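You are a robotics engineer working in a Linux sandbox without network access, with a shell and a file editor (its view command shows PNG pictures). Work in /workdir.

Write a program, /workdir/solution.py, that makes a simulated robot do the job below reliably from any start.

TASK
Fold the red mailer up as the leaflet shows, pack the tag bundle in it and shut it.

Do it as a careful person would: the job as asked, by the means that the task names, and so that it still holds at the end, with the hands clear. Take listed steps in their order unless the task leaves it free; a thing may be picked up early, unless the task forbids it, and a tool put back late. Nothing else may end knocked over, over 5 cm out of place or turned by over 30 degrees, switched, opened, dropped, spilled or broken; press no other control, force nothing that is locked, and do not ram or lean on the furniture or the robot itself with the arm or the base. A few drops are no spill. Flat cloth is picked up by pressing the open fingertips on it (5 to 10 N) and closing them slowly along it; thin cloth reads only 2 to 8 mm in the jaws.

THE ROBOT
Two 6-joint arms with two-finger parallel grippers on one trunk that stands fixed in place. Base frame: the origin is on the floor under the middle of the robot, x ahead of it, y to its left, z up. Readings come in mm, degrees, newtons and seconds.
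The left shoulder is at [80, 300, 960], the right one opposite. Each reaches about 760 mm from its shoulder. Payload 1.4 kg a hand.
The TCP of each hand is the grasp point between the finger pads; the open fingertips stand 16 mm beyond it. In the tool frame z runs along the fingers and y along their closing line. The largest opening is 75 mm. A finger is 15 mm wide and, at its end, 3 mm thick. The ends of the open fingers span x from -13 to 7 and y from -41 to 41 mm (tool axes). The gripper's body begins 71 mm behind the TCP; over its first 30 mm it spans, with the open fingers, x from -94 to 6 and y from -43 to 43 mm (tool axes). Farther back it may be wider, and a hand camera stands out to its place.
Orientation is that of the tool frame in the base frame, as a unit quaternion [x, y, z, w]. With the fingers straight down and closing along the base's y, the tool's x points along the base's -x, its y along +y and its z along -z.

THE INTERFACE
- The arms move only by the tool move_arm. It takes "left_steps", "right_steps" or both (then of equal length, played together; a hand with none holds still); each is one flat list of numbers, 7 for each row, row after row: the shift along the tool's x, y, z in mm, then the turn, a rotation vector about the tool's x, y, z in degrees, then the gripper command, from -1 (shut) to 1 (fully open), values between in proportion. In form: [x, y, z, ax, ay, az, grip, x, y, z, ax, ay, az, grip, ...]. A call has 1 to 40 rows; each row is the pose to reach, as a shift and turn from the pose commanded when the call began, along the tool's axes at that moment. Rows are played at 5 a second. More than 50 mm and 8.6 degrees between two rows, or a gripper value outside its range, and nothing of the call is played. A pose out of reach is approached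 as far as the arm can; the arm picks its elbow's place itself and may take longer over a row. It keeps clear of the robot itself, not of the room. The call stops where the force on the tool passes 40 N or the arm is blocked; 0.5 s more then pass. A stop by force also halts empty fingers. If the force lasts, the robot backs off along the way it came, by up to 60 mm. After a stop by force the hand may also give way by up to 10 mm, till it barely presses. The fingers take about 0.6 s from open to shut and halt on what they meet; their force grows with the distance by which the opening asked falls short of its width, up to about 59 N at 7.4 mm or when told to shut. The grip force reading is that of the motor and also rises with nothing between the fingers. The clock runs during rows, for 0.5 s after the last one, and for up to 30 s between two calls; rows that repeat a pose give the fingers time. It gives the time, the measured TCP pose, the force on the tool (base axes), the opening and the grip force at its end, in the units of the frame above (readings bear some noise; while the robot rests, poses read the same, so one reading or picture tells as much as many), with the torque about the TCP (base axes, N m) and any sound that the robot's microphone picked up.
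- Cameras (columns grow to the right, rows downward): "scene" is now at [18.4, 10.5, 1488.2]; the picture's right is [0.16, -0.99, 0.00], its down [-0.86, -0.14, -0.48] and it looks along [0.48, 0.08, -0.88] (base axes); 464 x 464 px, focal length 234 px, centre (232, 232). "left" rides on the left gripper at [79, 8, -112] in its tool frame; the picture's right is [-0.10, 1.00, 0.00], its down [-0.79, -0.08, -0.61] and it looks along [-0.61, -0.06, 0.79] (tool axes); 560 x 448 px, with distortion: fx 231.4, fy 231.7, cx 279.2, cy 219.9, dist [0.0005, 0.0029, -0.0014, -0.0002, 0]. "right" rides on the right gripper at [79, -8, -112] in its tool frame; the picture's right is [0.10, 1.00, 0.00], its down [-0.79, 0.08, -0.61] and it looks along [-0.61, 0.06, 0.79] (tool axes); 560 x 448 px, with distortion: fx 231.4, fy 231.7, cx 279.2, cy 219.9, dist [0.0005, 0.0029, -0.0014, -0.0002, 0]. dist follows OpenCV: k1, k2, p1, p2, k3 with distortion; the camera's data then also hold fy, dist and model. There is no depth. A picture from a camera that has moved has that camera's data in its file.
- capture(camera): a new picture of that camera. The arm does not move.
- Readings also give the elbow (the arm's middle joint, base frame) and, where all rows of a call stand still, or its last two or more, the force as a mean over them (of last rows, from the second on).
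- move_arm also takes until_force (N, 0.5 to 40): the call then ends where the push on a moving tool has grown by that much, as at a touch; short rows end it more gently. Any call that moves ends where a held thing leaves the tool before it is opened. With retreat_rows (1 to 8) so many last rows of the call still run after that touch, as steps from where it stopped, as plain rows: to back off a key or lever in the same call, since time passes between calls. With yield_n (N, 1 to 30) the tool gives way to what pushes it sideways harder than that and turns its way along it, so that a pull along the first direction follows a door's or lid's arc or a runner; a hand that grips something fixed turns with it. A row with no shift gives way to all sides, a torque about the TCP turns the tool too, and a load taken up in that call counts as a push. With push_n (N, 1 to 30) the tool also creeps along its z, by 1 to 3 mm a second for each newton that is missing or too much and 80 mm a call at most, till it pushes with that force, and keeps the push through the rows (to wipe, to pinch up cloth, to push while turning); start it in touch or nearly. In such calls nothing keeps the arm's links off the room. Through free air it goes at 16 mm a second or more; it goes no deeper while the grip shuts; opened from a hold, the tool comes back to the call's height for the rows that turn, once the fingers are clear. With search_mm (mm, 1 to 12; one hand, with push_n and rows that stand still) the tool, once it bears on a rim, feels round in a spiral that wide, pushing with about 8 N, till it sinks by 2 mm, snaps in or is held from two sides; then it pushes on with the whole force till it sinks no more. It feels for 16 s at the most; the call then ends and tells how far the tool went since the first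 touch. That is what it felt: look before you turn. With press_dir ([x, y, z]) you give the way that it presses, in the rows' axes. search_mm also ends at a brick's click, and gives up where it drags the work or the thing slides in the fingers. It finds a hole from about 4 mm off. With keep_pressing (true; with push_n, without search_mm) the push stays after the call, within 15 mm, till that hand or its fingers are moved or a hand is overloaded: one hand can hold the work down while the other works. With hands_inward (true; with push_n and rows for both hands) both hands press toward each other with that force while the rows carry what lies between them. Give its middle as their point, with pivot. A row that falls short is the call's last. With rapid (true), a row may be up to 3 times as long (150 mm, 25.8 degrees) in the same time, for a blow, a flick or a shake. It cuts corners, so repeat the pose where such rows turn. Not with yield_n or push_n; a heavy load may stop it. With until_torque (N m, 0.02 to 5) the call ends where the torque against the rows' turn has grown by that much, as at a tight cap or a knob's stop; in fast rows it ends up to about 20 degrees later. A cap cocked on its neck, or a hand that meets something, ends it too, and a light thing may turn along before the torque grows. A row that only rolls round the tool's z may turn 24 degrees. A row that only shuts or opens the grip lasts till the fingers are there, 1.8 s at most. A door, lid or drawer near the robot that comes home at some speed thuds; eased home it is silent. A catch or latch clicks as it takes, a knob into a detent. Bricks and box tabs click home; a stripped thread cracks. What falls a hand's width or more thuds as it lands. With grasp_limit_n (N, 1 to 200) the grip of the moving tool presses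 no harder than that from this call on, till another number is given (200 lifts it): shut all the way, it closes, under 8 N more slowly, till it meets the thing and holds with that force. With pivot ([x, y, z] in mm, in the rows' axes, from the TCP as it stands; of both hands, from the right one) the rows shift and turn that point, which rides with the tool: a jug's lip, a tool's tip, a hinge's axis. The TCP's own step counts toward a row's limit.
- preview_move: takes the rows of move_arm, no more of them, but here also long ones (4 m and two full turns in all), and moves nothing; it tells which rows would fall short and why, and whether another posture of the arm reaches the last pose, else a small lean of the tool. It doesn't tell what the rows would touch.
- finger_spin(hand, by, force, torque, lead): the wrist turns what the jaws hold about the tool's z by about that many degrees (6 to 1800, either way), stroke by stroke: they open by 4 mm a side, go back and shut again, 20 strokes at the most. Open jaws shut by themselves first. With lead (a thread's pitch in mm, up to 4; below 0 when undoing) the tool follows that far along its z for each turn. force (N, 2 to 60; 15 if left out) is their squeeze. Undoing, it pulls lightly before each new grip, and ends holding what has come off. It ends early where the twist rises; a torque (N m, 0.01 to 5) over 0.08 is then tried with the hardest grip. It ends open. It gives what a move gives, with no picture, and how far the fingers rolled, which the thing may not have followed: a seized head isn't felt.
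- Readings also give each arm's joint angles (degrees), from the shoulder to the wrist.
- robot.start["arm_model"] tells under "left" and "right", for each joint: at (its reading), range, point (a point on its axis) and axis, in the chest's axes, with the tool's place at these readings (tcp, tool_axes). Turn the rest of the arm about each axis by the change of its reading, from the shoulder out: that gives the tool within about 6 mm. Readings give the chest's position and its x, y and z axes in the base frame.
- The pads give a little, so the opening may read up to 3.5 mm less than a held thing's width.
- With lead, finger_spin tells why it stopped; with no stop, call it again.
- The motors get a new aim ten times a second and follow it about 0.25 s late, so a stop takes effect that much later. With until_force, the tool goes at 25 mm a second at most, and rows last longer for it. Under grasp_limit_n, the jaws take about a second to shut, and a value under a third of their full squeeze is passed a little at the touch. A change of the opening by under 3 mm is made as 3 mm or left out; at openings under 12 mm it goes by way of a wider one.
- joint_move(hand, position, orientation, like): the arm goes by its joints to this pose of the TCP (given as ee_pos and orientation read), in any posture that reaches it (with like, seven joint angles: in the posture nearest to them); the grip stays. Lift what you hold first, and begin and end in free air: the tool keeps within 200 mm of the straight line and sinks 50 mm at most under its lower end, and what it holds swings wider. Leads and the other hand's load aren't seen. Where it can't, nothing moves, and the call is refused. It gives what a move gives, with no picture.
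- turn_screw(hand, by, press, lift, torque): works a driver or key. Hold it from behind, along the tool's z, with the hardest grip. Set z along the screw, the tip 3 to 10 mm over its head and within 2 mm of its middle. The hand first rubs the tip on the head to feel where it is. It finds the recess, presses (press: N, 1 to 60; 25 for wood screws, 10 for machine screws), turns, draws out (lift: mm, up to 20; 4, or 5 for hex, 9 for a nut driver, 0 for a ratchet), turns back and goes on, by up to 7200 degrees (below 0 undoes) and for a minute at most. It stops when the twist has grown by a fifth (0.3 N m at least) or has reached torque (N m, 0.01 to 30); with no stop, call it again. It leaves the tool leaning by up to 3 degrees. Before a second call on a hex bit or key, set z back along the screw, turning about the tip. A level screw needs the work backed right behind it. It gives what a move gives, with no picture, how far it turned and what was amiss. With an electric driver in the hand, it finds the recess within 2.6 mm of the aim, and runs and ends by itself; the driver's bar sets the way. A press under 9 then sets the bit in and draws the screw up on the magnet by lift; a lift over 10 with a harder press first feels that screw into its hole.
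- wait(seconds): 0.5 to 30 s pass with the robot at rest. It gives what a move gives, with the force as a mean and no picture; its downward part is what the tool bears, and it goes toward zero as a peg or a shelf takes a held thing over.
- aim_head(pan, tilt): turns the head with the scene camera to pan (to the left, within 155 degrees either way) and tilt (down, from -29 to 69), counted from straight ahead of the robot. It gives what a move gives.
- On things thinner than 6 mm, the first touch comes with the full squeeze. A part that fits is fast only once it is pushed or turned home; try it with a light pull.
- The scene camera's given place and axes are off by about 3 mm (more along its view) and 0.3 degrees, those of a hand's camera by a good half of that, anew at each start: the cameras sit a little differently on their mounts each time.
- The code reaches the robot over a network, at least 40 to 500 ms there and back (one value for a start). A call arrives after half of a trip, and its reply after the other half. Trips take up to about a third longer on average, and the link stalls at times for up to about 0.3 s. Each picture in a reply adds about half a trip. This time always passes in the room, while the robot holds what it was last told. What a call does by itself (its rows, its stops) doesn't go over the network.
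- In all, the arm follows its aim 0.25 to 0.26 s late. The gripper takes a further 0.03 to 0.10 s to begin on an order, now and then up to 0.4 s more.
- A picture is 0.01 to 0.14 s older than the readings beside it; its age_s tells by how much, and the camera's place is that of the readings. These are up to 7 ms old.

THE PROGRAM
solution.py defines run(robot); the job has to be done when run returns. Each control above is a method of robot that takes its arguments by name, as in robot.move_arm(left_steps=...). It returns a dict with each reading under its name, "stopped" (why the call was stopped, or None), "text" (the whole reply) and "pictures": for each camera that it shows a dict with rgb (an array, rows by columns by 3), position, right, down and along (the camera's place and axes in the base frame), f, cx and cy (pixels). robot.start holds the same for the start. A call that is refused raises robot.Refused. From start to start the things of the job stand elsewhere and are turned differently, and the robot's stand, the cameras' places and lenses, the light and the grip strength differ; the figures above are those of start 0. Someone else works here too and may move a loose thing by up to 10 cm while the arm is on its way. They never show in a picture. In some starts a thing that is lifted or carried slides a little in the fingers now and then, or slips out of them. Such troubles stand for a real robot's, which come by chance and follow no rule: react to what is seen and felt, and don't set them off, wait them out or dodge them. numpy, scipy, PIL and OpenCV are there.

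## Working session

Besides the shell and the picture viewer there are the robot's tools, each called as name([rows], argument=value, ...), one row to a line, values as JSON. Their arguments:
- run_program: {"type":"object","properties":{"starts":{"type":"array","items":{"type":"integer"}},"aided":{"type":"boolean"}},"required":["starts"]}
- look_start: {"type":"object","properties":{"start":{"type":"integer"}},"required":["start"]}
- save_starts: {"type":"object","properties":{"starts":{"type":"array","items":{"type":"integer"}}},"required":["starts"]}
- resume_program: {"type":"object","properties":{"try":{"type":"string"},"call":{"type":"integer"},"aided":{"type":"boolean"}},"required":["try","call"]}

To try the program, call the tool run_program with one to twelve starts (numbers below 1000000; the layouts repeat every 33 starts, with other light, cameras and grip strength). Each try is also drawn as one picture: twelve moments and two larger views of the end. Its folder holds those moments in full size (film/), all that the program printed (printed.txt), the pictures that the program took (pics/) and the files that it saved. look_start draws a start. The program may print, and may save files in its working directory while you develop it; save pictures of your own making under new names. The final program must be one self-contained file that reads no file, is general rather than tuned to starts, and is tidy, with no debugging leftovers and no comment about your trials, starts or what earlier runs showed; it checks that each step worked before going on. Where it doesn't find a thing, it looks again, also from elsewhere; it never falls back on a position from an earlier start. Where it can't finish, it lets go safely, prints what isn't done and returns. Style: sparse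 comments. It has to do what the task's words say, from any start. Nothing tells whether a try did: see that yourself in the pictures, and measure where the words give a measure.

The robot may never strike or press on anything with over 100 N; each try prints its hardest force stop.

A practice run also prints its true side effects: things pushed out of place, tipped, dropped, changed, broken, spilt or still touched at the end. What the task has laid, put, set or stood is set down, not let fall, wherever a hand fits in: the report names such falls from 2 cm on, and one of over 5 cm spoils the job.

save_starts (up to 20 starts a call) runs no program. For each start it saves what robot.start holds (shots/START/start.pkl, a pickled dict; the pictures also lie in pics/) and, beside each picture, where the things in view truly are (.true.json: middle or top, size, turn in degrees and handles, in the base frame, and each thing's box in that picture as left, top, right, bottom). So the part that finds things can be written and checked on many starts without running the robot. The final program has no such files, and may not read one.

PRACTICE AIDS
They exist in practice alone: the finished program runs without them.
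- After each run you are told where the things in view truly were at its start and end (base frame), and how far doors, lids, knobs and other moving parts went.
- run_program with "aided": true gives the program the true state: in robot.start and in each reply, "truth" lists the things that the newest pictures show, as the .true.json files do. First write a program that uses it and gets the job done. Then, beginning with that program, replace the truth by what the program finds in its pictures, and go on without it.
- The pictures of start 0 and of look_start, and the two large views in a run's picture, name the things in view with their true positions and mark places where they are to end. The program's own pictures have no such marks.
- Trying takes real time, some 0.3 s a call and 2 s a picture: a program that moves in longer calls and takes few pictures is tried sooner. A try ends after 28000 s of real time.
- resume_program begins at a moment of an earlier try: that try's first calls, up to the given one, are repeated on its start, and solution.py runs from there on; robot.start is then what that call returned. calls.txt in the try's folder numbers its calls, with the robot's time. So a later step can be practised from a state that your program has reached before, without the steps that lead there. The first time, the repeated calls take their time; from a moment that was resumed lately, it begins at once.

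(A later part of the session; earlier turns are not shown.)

```bash
cd /workdir; cat dev/c_view.py; cat dev/dbg.py
```

```text
# ---------------------------------------------------------------- pictures

class View:
    """A picture with the place of its camera."""

    def __init__(self, picture):
        self.rgb = picture['rgb'].astype(np.float32)
        u, _, vt = np.linalg.svd(np.column_stack([picture[k] for k in ('right', 'down', 'along')]))
        self.position, self.axes = np.array(picture['position'], float), u @ vt
        self.focal = vec(picture['f'], picture.get('fy', picture['f']))
        self.centre = vec(picture['cx'], picture['cy'])
        self.dist = picture.get('dist', np.zeros(5))
        self.smooth = cv2.GaussianBlur(self.rgb, (0, 0), 0.5)
        self.red = reddish(self.smooth)
        self.hidden = np.zeros(self.red.shape, np.uint8)
        self.doubt = 1.0, 0.15  # of its place, in mm and degrees

    def nudged(self, by):
        view = copy.copy(self)
        view.position, view.axes = self.position + by[:3], spin(by[3:6]) @ self.axes
        return view

    def project(self, points):
        c = (points - self.position) @ self.axes
        z = np.where(c[..., 2] > 15, c[..., 2], np.nan)
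        x, y = c[..., 0] / z, c[..., 1] / z
        k1, k2, p1, p2, k3 = self.dist
        r2 = np.minimum(x * x + y * y, 4)
        k = 1 + r2 * (k1 + r2 * (k2 + r2 * k3))
        xy = np.stack([x * k + 2 * p1 * x * y + p2 * (r2 + 2 * x * x), y * k + p1 * (r2 + 2 * y * y) + 2 * p2 * x * y], -1)
        return xy * self.focal + self.centre

    def shows(self, px, margin=4):
        h, w = self.red.shape
        px = np.nan_to_num(px)
        inside = (px[..., 0] > margin) & (px[..., 0] < w - margin) & (px[..., 1] > margin) & (px[..., 1] < h - margin)
        return inside & (self.hidden[px[..., 1].clip(0, h - 1).astype(int), px[..., 0].clip(0, w - 1).astype(int)] == 0)

    def paint(self, pieces):
        """The pixels that convex pieces cover, each given by points."""
        mask = np.zeros(self.red.shape, np.uint8)
        for px in map(self.project, pieces):
            px = px[np.isfinite(px[:, 0])]
            if len(px) > 2:
                cv2.fillConvexPoly(mask, cv2.convexHull(np.round(px * 8).astype(np.int32)), 1, shift=3)
        return mask

    def from_above(self, image, xs, ys, z=TABLE):
        """An image laid out on a level plane: rows along x, columns along y."""
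        x, y = np.meshgrid(xs, ys, indexing='ij')
        px = np.nan_to_num(self.project(np.stack([x, y, np.full(x.shape, z)], -1)), nan=-9).astype(np.float32)
        return cv2.remap(image.astype(np.float32), px[..., 0], px[..., 1], cv2.INTER_LINEAR)

    def votes(self, mask):
        return (2.0 * mask - 1) * (self.hidden == 0)


def reddish(rgb):
    return (rgb[..., 0] > 1.8 * rgb[..., 1] + 4) & (rgb[..., 2] > 0.6 * rgb[..., 1] - 6)


def flat_labels():
    """Which panel each spot of the flat blank belongs to, four spots a millimetre."""
    labels = np.full((1920, 1920), 255, np.uint8)
    for k, outline in enumerate(OUTLINES.values()):
        cv2.fillPoly(labels, [np.round((outline[:, 1::-1] + 240) * 4).astype(np.int32)], k)
    return labels


def edge_points(step=3.5):
    """Points along each panel's outline: panel, point, outward normal."""
    rows = []
    for k, outline in enumerate(OUTLINES.values()):
        for a, b in zip(outline, np.roll(outline, -1, axis=0)):
            count = int(np.linalg.norm(b - a) / step)
            rows += [[k, *a + (b - a) * (i + 0.5) / count, *unit(cross(b - a, UP))] for i in range(count)]
    rows = np.array([row for row in rows if abs(row[1]) < END - 1 or abs(row[2]) > 12])
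    return rows[:, 0].astype(int), rows[:, 1:4], rows[:, 4:]


def carries(crease, name):
    return name is not None and (name == crease or carries(crease, PANELS[name][0]))


LABELS = flat_labels()
EDGE_PANEL, EDGE_POINT, EDGE_NORMAL = edge_points()
CARRIES = np.array([[carries(crease, name) for crease in CREASES] for name in PANELS])


def covered(mailer, eye, points):
    """Whether the rays from an eye through the points meet card."""
    met = np.zeros(len(points), bool)
    for k, name in enumerate(PANELS):
        start = mailer.local(eye, name)
        ray = mailer.local(points, name) - start
        far = (CARD / 2 - start[2]) / np.where(ray[:, 2] == 0, 1e-9, ray[:, 2])
        spot = np.round((start[:2] + far[:, None] * ray[:, :2] + 240) * 4).clip(0, 1919).astype(int)
        met |= (far > 0) & (LABELS[spot[:, 0], spot[:, 1]] == k)
    return met


def outline(view, mailer):
    """The mailer's outline as a camera would see it: panels, points, pixels and outward directions in the picture."""
    R, t = (np.array(x)[EDGE_PANEL] for x in zip(*map(mailer.pose, PANELS)))
    P, N, Z = np.einsum('nij,nj->ni', R, EDGE_POINT) + t, np.einsum('nij,nj->ni', R, EDGE_NORMAL), R[:, :, 2]
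    along, ray = np.cross(Z, N), P - view.position
    out = np.cross(along, ray)
    out *= (np.sign((out * N).sum(1)) / np.linalg.norm(out, axis=1))[:, None]
    pixel = np.linalg.norm(ray, axis=1, keepdims=True) / view.focal[0]
    free = ~covered(mailer, view.position, P + 0.6 * out) & ~covered(mailer, view.position, P + 3 * pixel * out)
    P = P + out * CARD / 2 * np.abs((Z * out).sum(1, keepdims=True))
    px = view.project(P)
    n = (view.project(P + along) - px)[:, ::-1] * (1, -1)
    n *= (np.sign((n * (view.project(P + out) - px)).sum(1)) / np.linalg.norm(n, axis=1))[:, None]
    ok = free & np.isfinite(n[:, 0]) & view.shows(px - 3 * n) & view.shows(px + 3 * n)
    return EDGE_PANEL[ok], P[ok], px[ok], n[ok]


def edge_offsets(view, px, n, reach):
    """How far out from each pixel the nearest border of the red lies; NaN where there is none."""
    line = (px[:, None] + np.arange(-reach - 4, reach + 4.1, 0.5)[:, None] * n[:, None]).astype(np.float32)
    rgb = cv2.remap(view.smooth, line[..., 0], line[..., 1], cv2.INTER_LINEAR)
    red, green = reddish(rgb), rgb[..., 1]
    step = green[:, 4:] - green[:, :-4]
    a, b, c = step[:, 5:-7], step[:, 6:-6], step[:, 7:-5]
    found = (b >= a) & (b > c) & (b > 9) & (red[:, :-16] | red[:, 4:-12]) & ~red[:, 16:] & view.shows(line[:, 12:-4])
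    found &= b > 0.6 * maximum_filter1d(step, 13, axis=1)[:, 6:-6]
    offsets = np.arange(-reach, reach + 0.1, 0.5) + 0.25 * (a - c) / np.minimum(a - 2 * b + c, -1e-3)
    offsets = np.where(found, offsets, np.nan)
    return offsets[np.arange(len(px)), np.nan_to_num(np.abs(offsets), nan=999).argmin(1)]


def slopes(view, mailer, panel, P, n):
    """How outline pixels move with the mailer's place and creases, and with the camera's place and the red's spread."""
    g = np.column_stack([((view.project(P + 0.1 * e) - view.project(P)) * n).sum(1) * 10 for e in np.eye(3)])

    def turning(axis, at):
        return np.radians((g * np.cross(axis, P - at)).sum(1))
    creases = [turning(mailer.way(*axis, 0, parent), mailer.at(*at, CARD / 2, parent)) for parent, at, axis, _ in map(PANELS.get, CREASES)]
    return (np.column_stack([g[:, :2], turning(UP, mailer.origin), np.array(creases).T * CARRIES[panel]]),
            np.column_stack([-g, *[-turning(e, view.position) for e in np.eye(3)], np.ones(len(P))]))


class Fit:
    """The mailer and the cameras, moved from a guess till the outlines match the pictures."""

    def __init__(self, views, guess, doubt, reaches=(24, 24, 16, 16, 10, 6, 4, 3, 2)):
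        size = len(doubt)
        prior = np.diag(1 / np.concatenate([doubt] + [[*np.repeat(view.doubt, 3), 0.3] for view in views]) ** 2)
        x, self.guess, self.mailer, self.views = np.zeros(len(prior)), guess, guess, list(views)
        for reach in reaches:
            H, pull, misses = prior.copy(), -prior @ x, []
            for k, view in enumerate(self.views):
                panel, P, px, n = outline(view, self.mailer)
                if len(P) < 3:
                    continue
                span = max(min(reach, int(reach * 1.6 * view.focal[0] / np.linalg.norm(P.mean(0) - view.position))), 2)
                miss = edge_offsets(view, px, n, span) - x[size + 7 * k + 6]
                ok = np.isfinite(miss)
                J = np.zeros((ok.sum(), len(x)))
                J[:, :size], J[:, size + 7 * k:size + 7 * k + 7] = slopes(view, self.mailer, panel[ok], P[ok], n[ok])
                scale = max(span / 4, 0.6)
                weight = 1 / (scale ** 2 + miss[ok] ** 2)
                H += J.T * weight @ J
                pull += J.T * weight @ miss[ok]
                misses += list(miss)
            x += np.linalg.solve(H, pull)
            self.mailer = Mailer(guess.place + x[:3], {name: guess.angles[name] + d for name, d in zip(CREASES, x[3:size])})
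            self.views = [view.nudged(x[size + 7 * k:]) for k, view in enumerate(views)]
        self.spread = np.linalg.inv(H)
        self.matched = int((np.abs(misses) < 1.2).sum())
        self.share = self.matched / max(len(misses), 1)

    def merit(self):
        """The red area that the fitted mailer explains, less the other area that it claims, weighted by the outline's match."""
        pieces = [card_points(self.mailer, only=[name]) for name in PANELS]
        return (1 + self.share) * sum((view.paint(pieces) * view.votes(view.red)).sum() * np.sum((self.mailer.origin - view.position) ** 2)
                                      / view.focal.prod() for view in self.views)


def doubts(place=(8, 8, 5), loose=()):
    return np.r_[place, [15 if name in loose else 2 if loose else 0.1 for name in CREASES]]


def best_match(image, stamp, turns):
    """Row, column and turn at which a stamp covers most of an image's votes, with that sum."""
    best = -np.inf, None
    for turn in turns:
        score = cv2.filter2D(image, -1, stamp(turn), borderType=cv2.BORDER_CONSTANT)
        best = max(best, (score.max(), (*np.unravel_index(score.argmax(), score.shape), turn)), key=lambda x: x[0])
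    return best


def stamp_of(pieces, step, radius, rim=0):
    size = int(radius / step)
    stamp = np.zeros((2 * size + 1, 2 * size + 1), np.uint8)
    for piece in pieces:
        cv2.fillConvexPoly(stamp, cv2.convexHull(np.round((piece[:, 1::-1] / step + size) * 8).astype(np.int32)), 1, shift=3)
    around = cv2.dilate(stamp, np.ones((3, 3), np.uint8), iterations=int(rim / step)) - stamp
    return stamp.astype(np.float32) - around


def search_mailer(view, mailer, step=4):
    """The place anywhere on the table that suits a mailer, folded as this one, best."""
    xs, ys = np.arange(0, 1000, step), np.arange(-550, 750, step)

    def stamp(turn):
        turned = Mailer((*mailer.place[:2], turn), mailer.angles)
        rays = [turned.corners(name) - view.position for name in PANELS]
        return stamp_of([view.position + ray * (TABLE - view.position[2]) / ray[:, 2:] - turned.origin for ray in rays], step, 300)
    i, j, turn = best_match(view.from_above(view.votes(view.red), xs, ys), stamp, range(-180, 180, 5))[1]
    return Mailer((xs[i], ys[j], turn), mailer.angles)


GREEN_PATCHES = [np.array([(a, b, 0) for a, b in corners], float) for corners in (
    ((8, -27), (39, -27), (52, -14), (52, 14), (39, 27), (8, 27)), ((-52, -27), (-27, -27), (-27, 27), (-52, 27)))]


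def search_bundle(view, near=None, least=0.5):
    """The bundle by the two green patches on its top, anywhere or near a place; None if it doesn't show."""
    r, g, b = np.moveaxis(view.smooth, -1, 0)
    green = np.clip((g / (r + 2) - 0.94) * 6, 0, 1) * np.clip((g / (b + 2) - 1.03) * 10, 0, 1) * (view.hidden == 0)
    xs, ys = np.arange(150, 1000, 3), np.arange(-550, 650, 3)
    if near is not None:
        xs, ys = near[0] + np.arange(-190, 190, 3), near[1] + np.arange(-190, 190, 3)
    turns = range(-180, 180, 6)
    for step in (3, 1):
        top = view.from_above(green, xs, ys, TABLE + Bundle.SIZE[2])
        size = 2 * int(7 / step) + 1
        top = cv2.morphologyEx(top, cv2.MORPH_CLOSE, cv2.getStructuringElement(cv2.MORPH_ELLIPSE, (size, size)))
        score, (i, j, turn) = best_match(top, lambda t: stamp_of([p @ spin([0, 0, t]).T for p in GREEN_PATCHES], step, 72, 9), turns)
        place = xs[i], ys[j], turn
        xs, ys = place[0] + np.arange(-90, 90), place[1] + np.arange(-90, 90)
        turns = [turn + flip + d for flip in (0, 180) for d in np.arange(-9, 10, 1.5)]
    return Bundle(place, score / 3600) if score > 3600 * least else None


def search_table(view, on):
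    """The table's edges and the front right corner of the leaflet; on is a spot on the table."""
    xs, ys = np.arange(120, 1000, 2), np.arange(-600, 900, 2)
    r, g, b, red, hidden = (view.from_above(x, xs, ys) for x in (*np.moveaxis(view.smooth, -1, 0), view.red, view.hidden))
    known = cv2.erode(((red + hidden < 0.1) & (r > 0)).astype(np.uint8), np.ones((5, 5), np.uint8)) > 0
    light, tint = np.log(r + g + 10), (r - b) / (r + 5)
    near = np.outer(np.abs(xs - on[0] - 50) < 110, np.abs(ys - on[1]) < 220) & known
    light, tint = light - np.median(light[near]), tint - np.median(tint[near])
    wood = np.clip(1.5 - np.abs(light) / 0.16 - np.abs(tint) / 0.08, -1, 1) * known

    def ends(votes, middle):
        total = np.cumsum(votes)
        return total[:middle].argmin(), middle + total[middle:].argmax()
    right, left = ends(wood[np.abs(xs - on[0] - 40) < 80].sum(0), np.searchsorted(ys, on[1]))
    front = ends(wood[:, right:left].sum(1), np.searchsorted(xs, on[0]))[0]
    steps = (np.clip(np.roll(light, -2, 0) - np.roll(light, 2, 0), -0.3, 0.3) * known)[:, right:left].sum(1)
    front += steps[max(front - 6, 0):front + 7].argmax() - min(front, 6)
    pale = ((tint < -0.15) & (light > -0.45) & known).astype(np.uint8)
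    pale[:front + 125] = pale[front + 265:] = pale[:, :right + 8] = pale[:, left - 8:] = 0
    count, labels, stats, _ = cv2.connectedComponentsWithStats(cv2.dilate(pale, np.ones((5, 5), np.uint8)))
    i, j = np.nonzero(pale * np.isin(labels, 1 + np.flatnonzero(stats[1:, cv2.CC_STAT_AREA] > 1200)))
    leaflet = vec(xs[i.min()], ys[j.min()]) if len(i) else vec(xs[front] + 360, ys[right])
    return Table(xs[front], ys[right], ys[left], leaflet)

import builtins, pickle, time, traceback, base64
np.set_printoptions(precision=1, suppress=True, linewidth=200)
_out = open('out.txt', 'w')
def print(*a):
    builtins.print(*a, file=_out, flush=True)
TN = {'front wall':'front','back wall':'back','lid':'lid','tuck flap':'tuck'}
for _s,_n in ((-1,'left'),(1,'right')):
    for _a,_b in (('outer wall','outer'),('wall top','top'),('inner wall','inner'),('front ear','front ear'),('back ear','back ear'),('lid wing','wing')): TN[f'{_n} {_a}']=(_b,_s)
PIV={'front':(0,-46),'back':(0,46),'lid':(0,93.1),'tuck':(0,182.7)}
for _s in(-1,1): PIV.update({('outer',_s):(_s*80.8,0),('top',_s):(_s*127.8,0),('inner',_s):(_s*132.55,0),('front ear',_s):(_s*78.4,-70),('back ear',_s):(_s*78.4,70),('wing',_s):(_s*72.4,137.1)})
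def short(n): return n if isinstance(n,str) else 'LR'[n[1]>0]+''.join(w[0] for w in n[0].split())
def fmt(ang,only=None): return ' '.join(f'{short(k)}={ang[k]:.0f}' for k in CREASES if k in ang and abs(ang[k])>0.9 and (only is None or k in only))
class Spy:
    def __init__(self, robot):
        self.robot=robot; self.start=robot.start; self.Refused=robot.Refused; self.n=0; self.ang={}; self.m=None; self.t=0; self.bundle=None; self.tilt=0; self.z=741; self.seen={}; self.piv={}; self.place=None; self.shots=0
        self.note(robot.start)
    def note(self,r):
        self.t=r.get('time',self.t); tr=r.get('truth') or []; self.truth=tr
        for t in tr:
            nm=t['name'].replace('red mailer ','')
            if nm in TN: self.seen[TN[nm]]=t['now']; self.piv[TN[nm]]=t['pivot']
            if nm=='tag bundle': self.bundle=t
            if t['name']=='red mailer': self.place=np.array([*t['centre'][:2],t['yaw']]); self.tilt=t['tilt']; self.z=t['centre'][2]
        for t in tr:
            for sd,nm in ((-1,'left'),(1,'right')):
                if t['name']==f'red mailer {nm} inner wall' and ('top',sd) not in self.seen and abs(self.seen.get(('outer',sd),self.ang.get(('outer',sd),0)))<5:
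                    self.seen['top',sd]=float(np.degrees(np.arcsin(np.clip((t['centre'][2]-741)/27.5,-1,1)))-t['now']*0.83)
        self.ang.update(self.seen); self.m=None
    def true(self,base=None):
        if self.place is None and not self.piv: return None
        ang={**(base.angles if base else self.ang),**self.seen}; x0=self.place if self.place is not None else base.place; w=1 if self.place is not None else 0.01
        def f(x):
            m=Mailer(x,ang); return np.concatenate([w*(x-x0)]+[(m.at(*PIV[k],0.8,on=k)-p)[:2] for k,p in self.piv.items() if PANELS[k][0]=='bottom' or PANELS[k][0] in self.piv])
        return Mailer(least_squares(f,x0,loss='soft_l1').x,ang)
    def __getattr__(self,name):
        def call(**kw):
            r=getattr(self.robot,name)(**kw); self.n+=1
            if name!='capture': self.seen={}; self.piv={}; self.place=None
            if name=='capture': self.note(r); self.last=r['pictures'][kw['camera']]
            else: self.t=r.get('time',self.t)
            extra=[l for l in r['text'].split('\n') if not l.startswith(('left_','right_','time','chest','head','left joints','right joints','taken','every row','stops so far'))]
            if extra and name!='capture': print('   !',self.n,extra)
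            if name=='capture' and 'heard' in r['text']: print('   ! capture',self.n,[l for l in extra if 'heard' in l]); self.M.heard+=r['text']
            return r
        return call
def show(M,h,tag='',tip=None):
    arm=M.arms[h]; m=M.box; a=arm.actual(arm.aim.tip if tip is None else tip)
    print(f"{M.robot.n} {tag} {h[0]} at{m.local(a.p)} err{(a.p-arm.aim.p)@m.R} push{arm.pushing(a.tip)@m.R} F{-arm.force@m.R} w{arm.width}")
def packv(v):
    return dict(jpg=cv2.imencode('.png',v.rgb.astype(np.uint8))[1],hidden=np.packbits(v.hidden),position=v.position,axes=v.axes,focal=v.focal,centre=v.centre,dist=v.dist,camera=v.camera,mount=v.mount)
def dplace(a,b): d=a-b; d[2]=wrap(d[2]); return d
USE_TRUTH=False; PEEK=True; SAVE=True; STOP=99; ONCE=False
class Dev(Job):
    first=0; step=0; offset=np.zeros(3)
    def who(self): return next(f.name for f in traceback.extract_stack()[::-1] if f.name not in('who','saw','see','confirm','peek','bundled','troubled'))
    def saw(self,views,guesses,doubt,fit):
        S=self.robot; t=S.true(fit.mailer); t=self.t=t and t.at_place(t.place+self.offset); m=fit.mailer
        if SAVE: pickle.dump(dict(views=[packv(v) for v in views],place=self.box.place,angles=self.box.angles,guesses=guesses,doubt=doubt,loose=set(self.loose),true=t and t.place,seen=dict(S.seen),fit=(m.place,m.angles),who=self.who(),step=self.step),open(f'see{S.n:03d}.pk','wb'))
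        ang=' '.join(f"{short(k)}={m.angles[k]:.0f}"+(f"/{S.seen[k]:.0f}" if k in S.seen and abs(S.seen[k]-m.angles[k])>4 else '' if k in S.seen else '?') for k in CREASES if k in self.loose or (k in S.seen and abs(S.seen[k]-m.angles[k])>6))
        print(f" {S.n} {self.who()} {''.join(v.camera[0] for v in views)} {m.place.round()} e{dplace(m.place,t.place) if t else ''} {fit.share:.2f}/{fit.matched} {ang}"+(f' tilt{S.tilt}' if S.tilt>1 else ''))
    def override(self):
        if USE_TRUTH and self.t and self.ready:
            if apart(self.t,self.box)>6: self.box=self.box.at_place(self.t.place); print('   PLACE FIXED')
            fix={k:a for k,a in self.robot.seen.items() if k in self.loose and abs(a-self.box.angles[k])>8}
            if fix: self.box=self.box.but(fix); print('   FIXED',fmt(fix))
    def peek(self,*a):
        if not PEEK: return
        S=self.robot; S.capture(camera='scene')
        for h in HANDS:
            if not self.parked(h) and np.linalg.norm(self.arms[h].aim.push)<15: S.capture(camera=h); show(self,h,'   '+self.who())
        print('       ',S.place,fmt(S.seen,self.loose))
    def stocked(self,view):
        S=self.robot; T=self.table; t=S.true(self.box)
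        print(f' {S.n} stock',self.box.place,t and dplace(self.box.place,t.place),'table',T.front,T.right,T.left,T.leaflet)
        if t: self.offset=dplace(self.box.place,t.place)
        self.bundled()
    def bundled(self):
        b,t=self.bundle,self.robot.bundle
        print(f'   {self.robot.n} bundle',b and b.place,b and round(b.match,2),t and b and dplace(b.place,np.array([*t['centre'][:2],t['yaw']])+self.offset),t and (t['centre'],t['tilt']))
    def find_bundle(self):
        b=super().find_bundle(); self.bundled(); return b
    def sighted(self,view,fit):
        self.marks=getattr(self,'marks','')+f' {view.camera[0]}{fit.share:.2f}/{fit.matched}/{np.linalg.norm(fit.views[0].position-view.position):.0f}'
    def adjusted(self,solved):
        print('   sights',self.marks,'cost',round(solved.cost,1),'n',len(solved.fun),'shift',solved.x[40:]); self.marks=''
    def troubled(self):
        print('   ',self.robot.n,' < '.join(f'{f.name}:{f.lineno}' for f in traceback.extract_tb(__import__('sys').exc_info()[2])[::-1]),getattr(self,'gaps',''))
        if ONCE: raise RuntimeError('stop')
    def skipped(self,k,name):
        if k<self.first or k>STOP: return True
        self.step=k; print(f'== {k} {name} call {self.robot.n} t={self.robot.t:.0f} cpu={time.process_time():.0f}'); self.keep(k)
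    def keep(self,k):
        T=self.table
        pickle.dump(dict(arms={h:(a.cal,a.sent,vars(a.aim)) for h,a in self.arms.items()},box=self.box and (self.box.place,self.box.angles),bundle=self.bundle and self.bundle.place,table=T and (T.front,T.right,T.left,T.leaflet),
            more=dict(first=k,offset=self.offset,loose=self.loose,scene_error=self.scene_error,ready=self.ready,packed=self.packed),n=self.robot.n),open(f'state{k}.pk','wb'))
    def restore(self):
        st=pickle.loads(base64.b64decode(STATE))
        for h,(cal,sent,aim) in st['arms'].items():
            a=self.arms[h]; a.cal=cal; a.sent=sent; a.aim=Aim(**aim)
        self.box=Mailer(*st['box']); self.bundle=None if st['bundle'] is None else Bundle(st['bundle']); self.table=Table(*st['table']); vars(self).update(st['more']); self.robot.n=st['n']
def main(M,S): M.work()
def run(robot):
    S=Spy(robot); M=S.M=Dev(S)
    try:
        if 'STATE' in globals(): M.restore()
        main(M,S)
    except Exception:
        print('' if ONCE and 'RuntimeError: stop' in traceback.format_exc() else traceback.format_exc()[-900:])
    print(f'== end call {S.n} t={S.t:.0f} cpu={time.process_time():.0f}')
```

```bash
cd /workdir; cat dev/h_move.py
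```

```text
# ---------------------------------------------------------------- moving the blank and the bundle about

SPOTS = [vec(u, v, CARD) for u, v in ((-104, 0), (104, 0), (0, 138), (0, 0), (0, -66), (-155, 0), (155, 0), (0, 203))]
BLANK = card_points(Mailer((0, 0, 0)))[::2] - TABLE * UP
FACES = [vec(u, v, 0) for u, v in ((1, 0), (0, 1), (-1, 0), (0, -1))]
GRIP_STYLES = [(tilt, turn, flip) for tilt in (0, 10, 20, 30, 40) for turn in (0, 180) for flip in (1, -1)]


def blank_points(place):
    return BLANK @ spin([0, 0, place[2]]).T + vec(*place[:2], TABLE)


def places_between(*stops, step=12):
    path = [stops[0]]
    for a, b in zip(stops, stops[1:]):
        count = int((np.linalg.norm((b - a)[:2]) + 2.4 * abs(b[2] - a[2])) / step) + 1
        path += [a + (b - a) * (i + 1) / count for i in range(count)]
    return path


def outward(hand, p):
    """The bearing and distance of a point from a shoulder."""
    x, y = (p - shoulder(hand))[:2]
    return np.degrees(np.arctan2(y, x)), np.hypot(x, y)


def leaning(hand, p, tilt):
    """The shut fingers on a point, the hand leaning toward its shoulder."""
    out = outward(hand, p)[0]
    R = frame(pointing(out - 15 * SIGN[hand], tilt), -pointing(out, 90))
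    return Aim(p, R, tip=lowest_tip(R))


def bundle_grip(bundle, style, lift=0.0, width=OPEN):
    tilt, turn, flip = style
    R = bundle.R @ spin([0, 0, turn]) @ frame(vec(-sin(tilt), 0, -cos(tilt)), vec(flip, 0, 0))
    return Aim(bundle.origin + UP * (7 + lift) + R[:, 2] * (8, 8, 0), R, width, tip=lowest_tip(R) * (1, 0, 1))


class Mover(Eyes):
    @property
    def first_place(self):
        """Where the left hand reaches the tip of the flat lid."""
        return vec(max(380, self.table.front + 52), 110, 0)

    @property
    def edge_place(self):
        """Where the front wall sticks out over the table's edge."""
        return vec(self.table.front + 79, 100, -80) if self.table.front < 345 else vec(self.table.front + 73, 100, -90)

    @property
    def bench_place(self):
        return vec(max(410, self.table.front + 54), max(75, self.table.right + 220), -90)

    def blank_room(self, place, bundle):
        points = blank_points(place)
        return min(self.table.leaflet_gap(points), points[:, 0].min() - 130, self.table.margin(Mailer(place).at(0, 45)) - 25,
                   99 if bundle is None else bundle.gap(points))

    def route(self, bundle):
        """Places along which the flat blank gets to the first place, and whether they have room enough."""
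        start, goal = self.box.place, self.first_place
        turn = -wrap(start[2])
        goals = [vec(*goal[:2], start[2] + t) for t in (turn, turn - 360 * np.sign(turn))[:1 + (abs(turn) > 120)]]
        needed = min(self.blank_room(start, bundle) - 3, self.blank_room(goal, bundle) - 3, 18)

        options = [(start, end) for end in goals] + [
            (start, *[vec(goal[0] + x, goal[1] + y, start[2] + share * (end[2] - start[2])) for share in shares], end)
            for end in goals for x in (-35, 0, 30, 60, 90) for y in (-40, 0, 40, 85, 130) for shares in ((0,), (0.5,), (1,), (0, 1))]

        def room(stops):
            return min(self.blank_room(place, bundle) for place in places_between(*stops, step=25))
        stops = choose(sorted(options, key=self.effort), room, needed, -np.inf)
        return stops, room(stops) >= needed

    def effort(self, stops):
        """A route's length, and more for flaps that droop beyond the table's edge and catch on it as they come back."""
        x, _, turn = np.array(places_between(*stops)).T
        depth = np.clip([(OUTLINES[name][:, :2] @ [cos(turn), -sin(turn)]).max(0) + x - self.table.front for name in CREASES], -15, 15)
        return 12 * len(x) + 3 * (depth - np.minimum.accumulate(depth, axis=1)).max(1).sum()

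    def shove_plan(self, path):
        """Fingertips of both hands on the flat blank along a path of its places, or None."""
        checked = [Mailer(path[i]) for i in np.linspace(0, len(path) - 1, 5).astype(int)]
        things = None if self.bundle is None else self.bundle.points()
        best = 2, None
        for spots in ((a, b) for a in SPOTS for b in SPOTS if np.linalg.norm(a - b) > 145):
            points = [[blank.at(*spot) for spot in spots] for blank in checked]
            far = [max(outward(hand, p[k])[1] for p in points) for k, hand in enumerate(HANDS)]
            if max(far) > 640 or min(min(a[1] - b[1] - 10, *map(self.table.margin, (a, b))) for a, b in points) < 12:
                continue
            tilts = [np.clip((d - 440) / 3.6, 12, 44) for d in far]
            aims = [[leaning(hand, p[k], tilts[k]) for k, hand in enumerate(HANDS)] for p in points]
            best = max(best, (min(min(self.room('left', [a], b, things), self.room('right', [b], a, things)) for a, b in aims),
                              (spots, tilts)), key=lambda x: x[0])
            if best[0] > 12:
                break
        if best[1]:
            return {hand: [leaning(hand, Mailer(place).at(*spot), tilt) for place in path]
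                    for hand, spot, tilt in zip(HANDS, *best[1])}

    def drag(self, rows, force, speed=80):
        """Presses fingertips down, takes along what lies under them, and lifts them."""
        self.together({h: [r[0].shifted(UP * 3), r[0].but(push=-UP * 4), r[0].but(push=-UP * force)] for h, r in rows.items()}, 50)
        pulls = {}
        for hand, aims in rows.items():
            ways = np.gradient([a.p for a in aims], axis=0)
            ways /= np.linalg.norm(ways, axis=1, keepdims=True) + 0.5
            drawn = [a.but(push=force * (0.55 * way - UP)) for a, way in zip(aims, ways)]
            pulls[hand] = drawn + [drawn[-1], aims[-1].but(push=-force * UP)]
        self.together(pulls, speed)
        self.together({hand: [aims[-1], aims[-1].shifted(UP * 30)] for hand, aims in rows.items()}, 60)

    def bring_blank(self):
        """Shoves and turns the flat blank to the first place."""
        caught = False
        for _ in range(20):
            blank = self.box
            miss = self.first_place - blank.place
            if np.abs(miss[:2]).max() < 15 and abs(wrap(miss[2])) < 7:
                return self.park()
            *stops, end = self.route(self.bundle)[0]
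            past = end - stops[-1]
            path = places_between(*stops, end + np.clip(past / 2, (-4, -4, -8), (4, 4, 8)))
            plans = (self.shove_plan(path[:count]) for count in dict.fromkeys(min(n, len(path)) for n in (16, 12, 9, 6, 3)))
            rows = next(filter(None, plans), None) or self.pull_plan()
            for hand in HANDS:
                if hand not in rows or self.room(OTHER[hand], [rows.get(OTHER[hand], rows[hand])[0]], alone=False) < 10:
                    self.park(hand)
            for hand, aims in rows.items():
                self.travel(hand, aims[0].shifted(UP * 30))
            if apart(self.see(), blank) < 8:
                self.drag({hand: aims[:-1:3] + aims[-1:] if caught else aims for hand, aims in rows.items()}, 14, 240 if caught else 80)
                self.box = planned = blank.at_place(path[len(rows['left']) - 1] if len(rows) == 2 else (*self.first_place[:2], blank.place[2]))
                caught = apart(self.see(place=(15, 15, 12)), planned) > 0.6 * apart(blank, planned) > 25
        raise Trouble("the flat mailer doesn't go to its place")

    def pull_plan(self):
        """One fingertip draws the blank to where both hands reach it."""
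        start, end = self.box.at(0, 25, CARD), self.box.at_place((*self.first_place[:2], self.box.place[2])).at(0, 25, CARD)
        hand = min(HANDS, key=lambda h: outward(h, start)[1])
        tilt = np.clip((outward(hand, start)[1] - 440) / 3.6, 12, 44)
        return {hand: [leaning(hand, start + (end - start) * t, tilt) for t in np.linspace(0, 1, int(np.linalg.norm(end - start) / 12) + 2)]}

    def bundle_room(self, bundle):
        """How far a bundle stays from where the mailer is going to be worked on."""
        blanks = [blank_points(place) for place in places_between(self.first_place, self.edge_place, step=50)]
        x, y, _ = side = np.mgrid[-135:136:15, -255:1:15, 0:1].reshape(3, -1)
        side = side.T + vec(*self.bench_place[:2], TABLE)
        return min(bundle.gap(np.vstack(blanks + [side[np.abs(x) < 80], blank_points(self.bench_place)])),
                   bundle.gap(side[(x < 60 - 0.33 * y) & (x > 0.12 * y - 82)]) + 21)

    def clear_bundle(self):
        """Puts the bundle aside if it lies in the way of the folding."""
        for _ in range(4):
            bundle = self.bundle or self.find_bundle()
            if (bundle.gap(card_points(self.box)) > 3 and self.bundle_room(bundle) > 8 and self.route(bundle)[1]
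                    and outward('right', bundle.origin)[1] < 625):
                return self.park()
            table, card = self.table, card_points(self.box)

            def merit(place):
                gaps = (self.bundle_room(place), place.gap(card), table.leaflet_gap(place.points()) - 15, table.margin(place.origin) - 15,
                        place.origin[1] - table.right - 30 * abs(sin(place.place[2])))
                return min(*gaps, 30) + min(gaps) / 10 - max(outward('right', place.origin)[1] - 520, 0) / 6 - apart(place, bundle) / 100
            places = [Bundle((x, y, turn)) for x in np.arange(table.front + 60, table.front + 400, 25)
                      for y in table.right + vec(42, 65, 90) for turn in (0, 25, 55, 90)]
            places = sorted(places, key=merit, reverse=True)[:14]
            places = [place for place in places[:8] if self.route(place)[1]] + places
            if np.linalg.norm(places[0].origin - bundle.origin) < 15 and merit(places[0]) < merit(bundle) + 4:
                return self.park()
            if not any(self.carry_bundle(place) for place in places):
                self.drag_bundle(places[0].origin)
            self.park()
            self.see()
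            self.find_bundle()

    def in_box(self, bundle):
        u, v, _ = self.box.local(bundle.origin)
        return self.box.angles['outer', 1] > 80 and abs(u) < SIDE and abs(v) < WALL

    def way_over_table(self, goal):
        """Places and heights that take the bundle, low over the table, to its goal or to the side of the box."""
        start, stops = self.bundle.place, [goal.place]
        if self.in_box(self.bundle):
            return [(self.bundle, 6)]
        if self.in_box(goal):
            u, v, _ = self.box.local(self.bundle.origin)
            stops = [vec(*self.box.at(u, v)[:2], bundle.place[2])
                     for u, v, bundle in ((max(u, 195), v, self.bundle), (195, -8, goal), (168, -8, goal))]
        places = [Bundle(place) for place in places_between(start, *stops, step=35)]
        walls = card_points(self.box)
        walls = walls[np.abs(walls[:, 2] - TABLE - 25) < 18]
        low = 12 if not len(walls) or min(place.gap(walls) for place in places[1:]) > 6 else 56
        return [(place, low) for place in places]

    def way_down(self, start, goal):
        """Places and heights that take the bundle on to its goal, only just over the box's wall."""
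        if not self.in_box(goal):
            return [(goal, 6), (goal, 0)]
        stops = [] if self.in_box(start) else [(155, -10, 58), (90, -8, 58), (25, -5, 57), (0, -2, 54)]
        return [(Bundle(goal.place + (*self.box.way(u, v)[:2], 0)), up) for u, v, up in stops + [(0, 0, 7), (0, 0, CARD)]]

    def carry_plan(self, goal):
        """A style of grip and the goal, turned either way round, that the right arm reaches all the way; or None."""
        card = card_points(self.box, ['bottom'])
        card = card[card[:, 2] > TABLE + 4]

        def room(plan):
            style, end = plan
            ends = [bundle_grip(self.bundle, style, 60), bundle_grip(end, style, 56)]
            if self.room('right', ends) < 4:
                return self.gaps.min()
            stops = [(self.bundle, 0)] + self.way_over_table(end) + self.way_down(self.bundle, end)
            way = [bundle_grip(place, style, up, 58) for place, up in stops]
            # over the box, the hand may nudge the open lid
            spare = [-4 if not self.in_box(place) else 3 if up > 30 else 13 for place, up in stops]
            return min(self.room('right', ends + way), *(hand_gap(aim, card).min(initial=99) + x for aim, x in zip(way, spare)))
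        goals = [Bundle(goal.like(self.bundle).place + (0, 0, turn)) for turn in (0, 180, -180)]
        goals = [end for end in goals if abs(end.place[2] - self.bundle.place[2]) < 140]
        plan = choose(((style, end) for style in GRIP_STYLES for end in goals), room, 8, -np.inf)
        return plan if room(plan) >= 4 else None

    def carry_bundle(self, goal):
        """Takes the bundle to a place on the table or in the box; False if the arm can't."""
        hand = 'right'
        for _ in range(4):
            plan = self.carry_plan(goal)
            if plan is None:
                return False
            style, goal = plan
            self.travel(hand, bundle_grip(self.bundle, style, 60))
            expected, self.bundle = self.bundle, search_bundle(self.look(hand), self.bundle.origin) or self.find_bundle()
            self.bundled()  #D
            self.bundle = self.bundle.like(expected)
            if apart(self.bundle, expected) < 9 and not self.parked(hand):
                break
        else:
            raise Trouble("the tag bundle doesn't lie still")
        start, box, way = self.bundle, self.box, self.way_over_table(goal)
        grasp = bundle_grip(start, style, CARD, 66) if self.in_box(start) else bundle_grip(start, style)
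        self.go(hand, grasp.shifted(UP * 45), grasp, speed=80)
        self.go(hand, *[grasp.but(width=SHUT)] * 6, grasp_limit_n=20)
        self.check_hold()
        self.bundle = None
        self.go(hand, *[bundle_grip(place, style, up, SHUT) for place, up in way])
        if self.in_box(goal):
            goal = Bundle(goal.place + self.see().place - box.place)
        *way, over, put = (bundle_grip(place, style, up, SHUT) for place, up in way[-1:] + self.way_down(start, goal))
        self.check_hold()
        self.go(hand, *way)
        self.check_hold()
        self.go(hand, over, put.but(push=-UP * 3), speed=50)
        self.go(hand, *[put.but(width=61)] * 3, put.shifted(UP * 20, width=61), put.shifted(UP * 55, width=61), speed=80)
        self.bundle = goal
        return True

    def check_hold(self):
        if not 48 < self.arms['right'].width < 60:
            raise Trouble("the tag bundle isn't in the fingers")

    def drag_plan(self, spots, pull):
        """Rows for a fingertip that starts at one of these spots of the bundle and goes along a pull, or None."""
        hand, card = 'right', card_points(self.box)

        def fingertip(start, share, roll, azimuth):
            out, far = outward(hand, start + pull * share)
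            tilt = np.clip((max(far, outward(hand, start)[1] - 60) - 430) / 4, 20, 66)
            R = frame(pointing(out + azimuth, tilt), -pointing(out + azimuth, 90)) @ spin([0, 0, roll])
            return Aim(start + pull * share, R, tip=lowest_tip(R))

        def room(aims):
            return self.room(hand, aims[::3], card=card)
        starts = sorted((self.bundle.origin + self.bundle.R @ spot for spot in spots), key=lambda p: outward(hand, p)[1])
        rows = choose(([fingertip(start, share, roll, azimuth) for share in np.linspace(0, 1, 13)] for start in starts[:2]
                       for azimuth in (0, 20, -15) for roll in (30, -30, 55, -55, 90, -90, 0)), room, 4, -np.inf)
        return rows if rows and room(rows) > 0 else None

    def drag_bundle(self, goal):
        """Draws the bundle toward a place with a fingertip: hooked over its far edge, on its top, or against its side."""
        hand, failed = 'right', 0
        for _ in range(6):
            bundle = self.bundle
            pull = (goal - bundle.origin) * 140 / max(np.linalg.norm(goal - bundle.origin), 140)
            behind = [face for face in FACES if bundle.R @ face @ pull <= -0.6 * np.linalg.norm(pull)]
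            far = [face for face in behind if bundle.R @ face @ pointing(outward(hand, bundle.origin)[0], 90) > 0.3]
            kinds = ([face * (62, 37, 0) + (u * face[1], 0, 19) for face in far for u in (-30, 0, 30)],
                     [vec(u, 0, 22) for u in (-25, 25)], [face * (64, 39, 0) + UP * 14 for face in behind])
            plans = [rows for spots in kinds if (rows := self.drag_plan(spots, pull))]
            if not plans:
                raise Trouble("the right arm doesn't reach the tag bundle")
            rows = plans[failed % len(plans)]
            self.travel(hand, rows[0].shifted(UP * 35))
            self.bundle = search_bundle(self.look(hand), bundle.origin) or search_bundle(self.look('scene')) or bundle
            self.bundled()  #D
            if np.linalg.norm(self.bundle.origin - bundle.origin) < 10:
                self.drag({hand: rows}, 7)
                self.bundle = Bundle(bundle.place + pull)
                self.park(hand)
                if (self.find_bundle().origin - bundle.origin) @ pull >= 0.2 * pull @ pull:
                    return
                failed += 1
        raise Trouble("the tag bundle doesn't move")
```

```bash
cd /workdir; python3 sheet.py 115_start6 028_right 032_right -c 2 -s 1.0; grep -n "bundle\|Trouble" runs/115_start6/out.txt | head -20; grep -h "tuck width" runs/115_*/out.txt; cat dev/b_model.py | sed -n 85,134p
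```

```text
3:   3 bundle [510.   6. -33.] 0.65 [ 0.2 -1.4 -0.3] ([513.0, 0.0, 751.0], 0)
7:   20 bundle [509.   2. -33.] 0.65 [-1.2 -0.2  0. ] ([513.0, 0.0, 751.0], 0)
8:   22 bundle [497.   10.  148.5] 0.79 [ -13.2    7.8 -178.5] ([513.0, 0.0, 751.0], 0)
9:   24 bundle [513.   0. -33.] 0.79 [ 2.8 -2.2  0. ] ([513.0, 0.0, 751.0], 0)
10:   26 bundle [496.   12.  148.5] 0.79 [ -14.2    9.8 -178.5] ([513.0, 0.0, 751.0], 0)
11:   28 bundle [513.   1. -33.] 0.79 [ 2.8 -1.2  0. ] ([513.0, 0.0, 751.0], 0)
12:Trouble: the tag bundle doesn't lie still
13:    28 carry_bundle:1297 < <genexpr>:1230 < clear_bundle:1230 < prepare:1971 < attempt:2018 [  8.9 408.5 241.2 288.2 192.2 217.8  66.2  34.8 145.1]
15:   33 bundle [509.   2. -33.] 0.65 [-2.  -0.9 -0.1] ([513.0, 0.0, 751.0], 0)
19:   50 bundle [510.   2. -33.] 0.65 [-1.2 -0.8  0. ] ([513.0, 0.0, 751.0], 0)
20:   52 bundle [498.  10. 147.] 0.79 [ -13.2    7.2 -180. ] ([513.0, 0.0, 751.0], 0)
21:   54 bundle [498.   12.  148.5] 0.8 [ -13.2    9.2 -178.5] ([513.0, 0.0, 751.0], 0)
22: 62 clear_bundle s [511. 271.  49.] e[ 0.2 -0.1  0. ] 0.97/312 
23:   63 bundle [ 590. -123.    0.] 0.65 [-1.2  0.2  1. ] ([593.0, -126.0, 751.0], 0)
31:   112 bundle [ 591. -123.    0.] 0.65 [-1.6  0.7  0.8] ([593.0, -126.0, 751.0], 0)
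88:== 7 packing the tag bundle call 317 t=612 cpu=26
89:   318 bundle [ 591. -123.    0.] 0.66 [-1.6  0.7  0.8] ([593.0, -126.0, 751.0], 0)
90:   320 bundle [ 595. -126.    0.] 0.85 [ 2.4 -2.3  0.8] ([593.0, -126.0, 751.0], 0)
91: 325 carry_bundle sr [408.  78. -90.] e[ 0.2 -0.3 -0.4] 0.89/415 lid=-18
93:   331 bundle [410.   76.   91.5] 0.69 [0.4 1.7 1.3] ([410.0, 72.0, 753.0], 0)
    tuck width 1.4
    tuck width 1.4
    tuck width 1.4
    tuck width 1.4
    tuck width 1.3
    tuck width 1.3
    tuck width 1.4
    tuck width 1.3
    tuck width 1.5
    tuck width 1.3
    tuck width 1.5
    tuck width 1.3
    tuck width 1.3
    tuck width 1.4
OUTLINES = {name: np.array([(u, v, CARD / 2) for u, v in panel[3]]) for name, panel in PANELS.items()}


def panel_grid(outline, step=11):
    low, high = outline.min(0), outline.max(0)
    inner = [(u, v, CARD / 2) for u in np.arange(low[0] + 2, high[0], step) for v in np.arange(low[1] + 2, high[1], step)
             if cv2.pointPolygonTest(outline[:, :2].astype(np.float32), (u, v), False) > 0]
    rim = [a + (b - a) * t for a, b in zip(outline, np.roll(outline, -1, axis=0))
           for t in np.linspace(0, 1, int(np.linalg.norm(b - a) / step) + 1, endpoint=False)]
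    return np.array(inner + rim)


GRIDS = {name: panel_grid(outline) for name, outline in OUTLINES.items()}


def card_points(box, skip=(), only=PANELS):
    return np.vstack([GRIDS[name] @ box.pose(name)[0].T + box.pose(name)[1] for name in only if name not in skip])


class Bundle:
    SIZE = vec(105, 55, 22)

    def __init__(self, place, match=1.0):
        self.place, self.match = np.array(place, float), match  # x, y, turn of its long side
        self.R, self.origin = spin([0, 0, self.place[2]]), vec(*self.place[:2], TABLE)

    def like(self, other):
        """The same, with its turn counted so that it is nearest to another's."""
        return Bundle((*self.place[:2], other.place[2] + (self.place[2] - other.place[2] + 90) % 180 - 90))

    def points(self):
        grid = np.mgrid[-0.5:0.5:9j, -0.5:0.5:5j, 0:1:3j].reshape(3, -1).T
        return grid * self.SIZE @ self.R.T + self.origin

    def gap(self, points):
        """How far the nearest of some points is from it, seen from above."""
        beyond = np.abs((points - self.origin) @ self.R)[:, :2] - self.SIZE[:2] / 2
        return (np.linalg.norm(np.maximum(beyond, 0), axis=1) + np.minimum(beyond.max(1), 0)).min()


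class Table:
    def __init__(self, front, right, left, leaflet):
        self.front, self.right, self.left, self.leaflet = front, right, left, leaflet

    def margin(self, p):
        return min(p[0] - self.front, p[1] - self.right, self.left - p[1])

    def leaflet_gap(self, points):
        height = points[:, 2] - TABLE
        return np.max([self.leaflet[0] + 0.35 * height - points[:, 0], self.leaflet[1] - points[:, 1], height - 320], axis=0).min()
```

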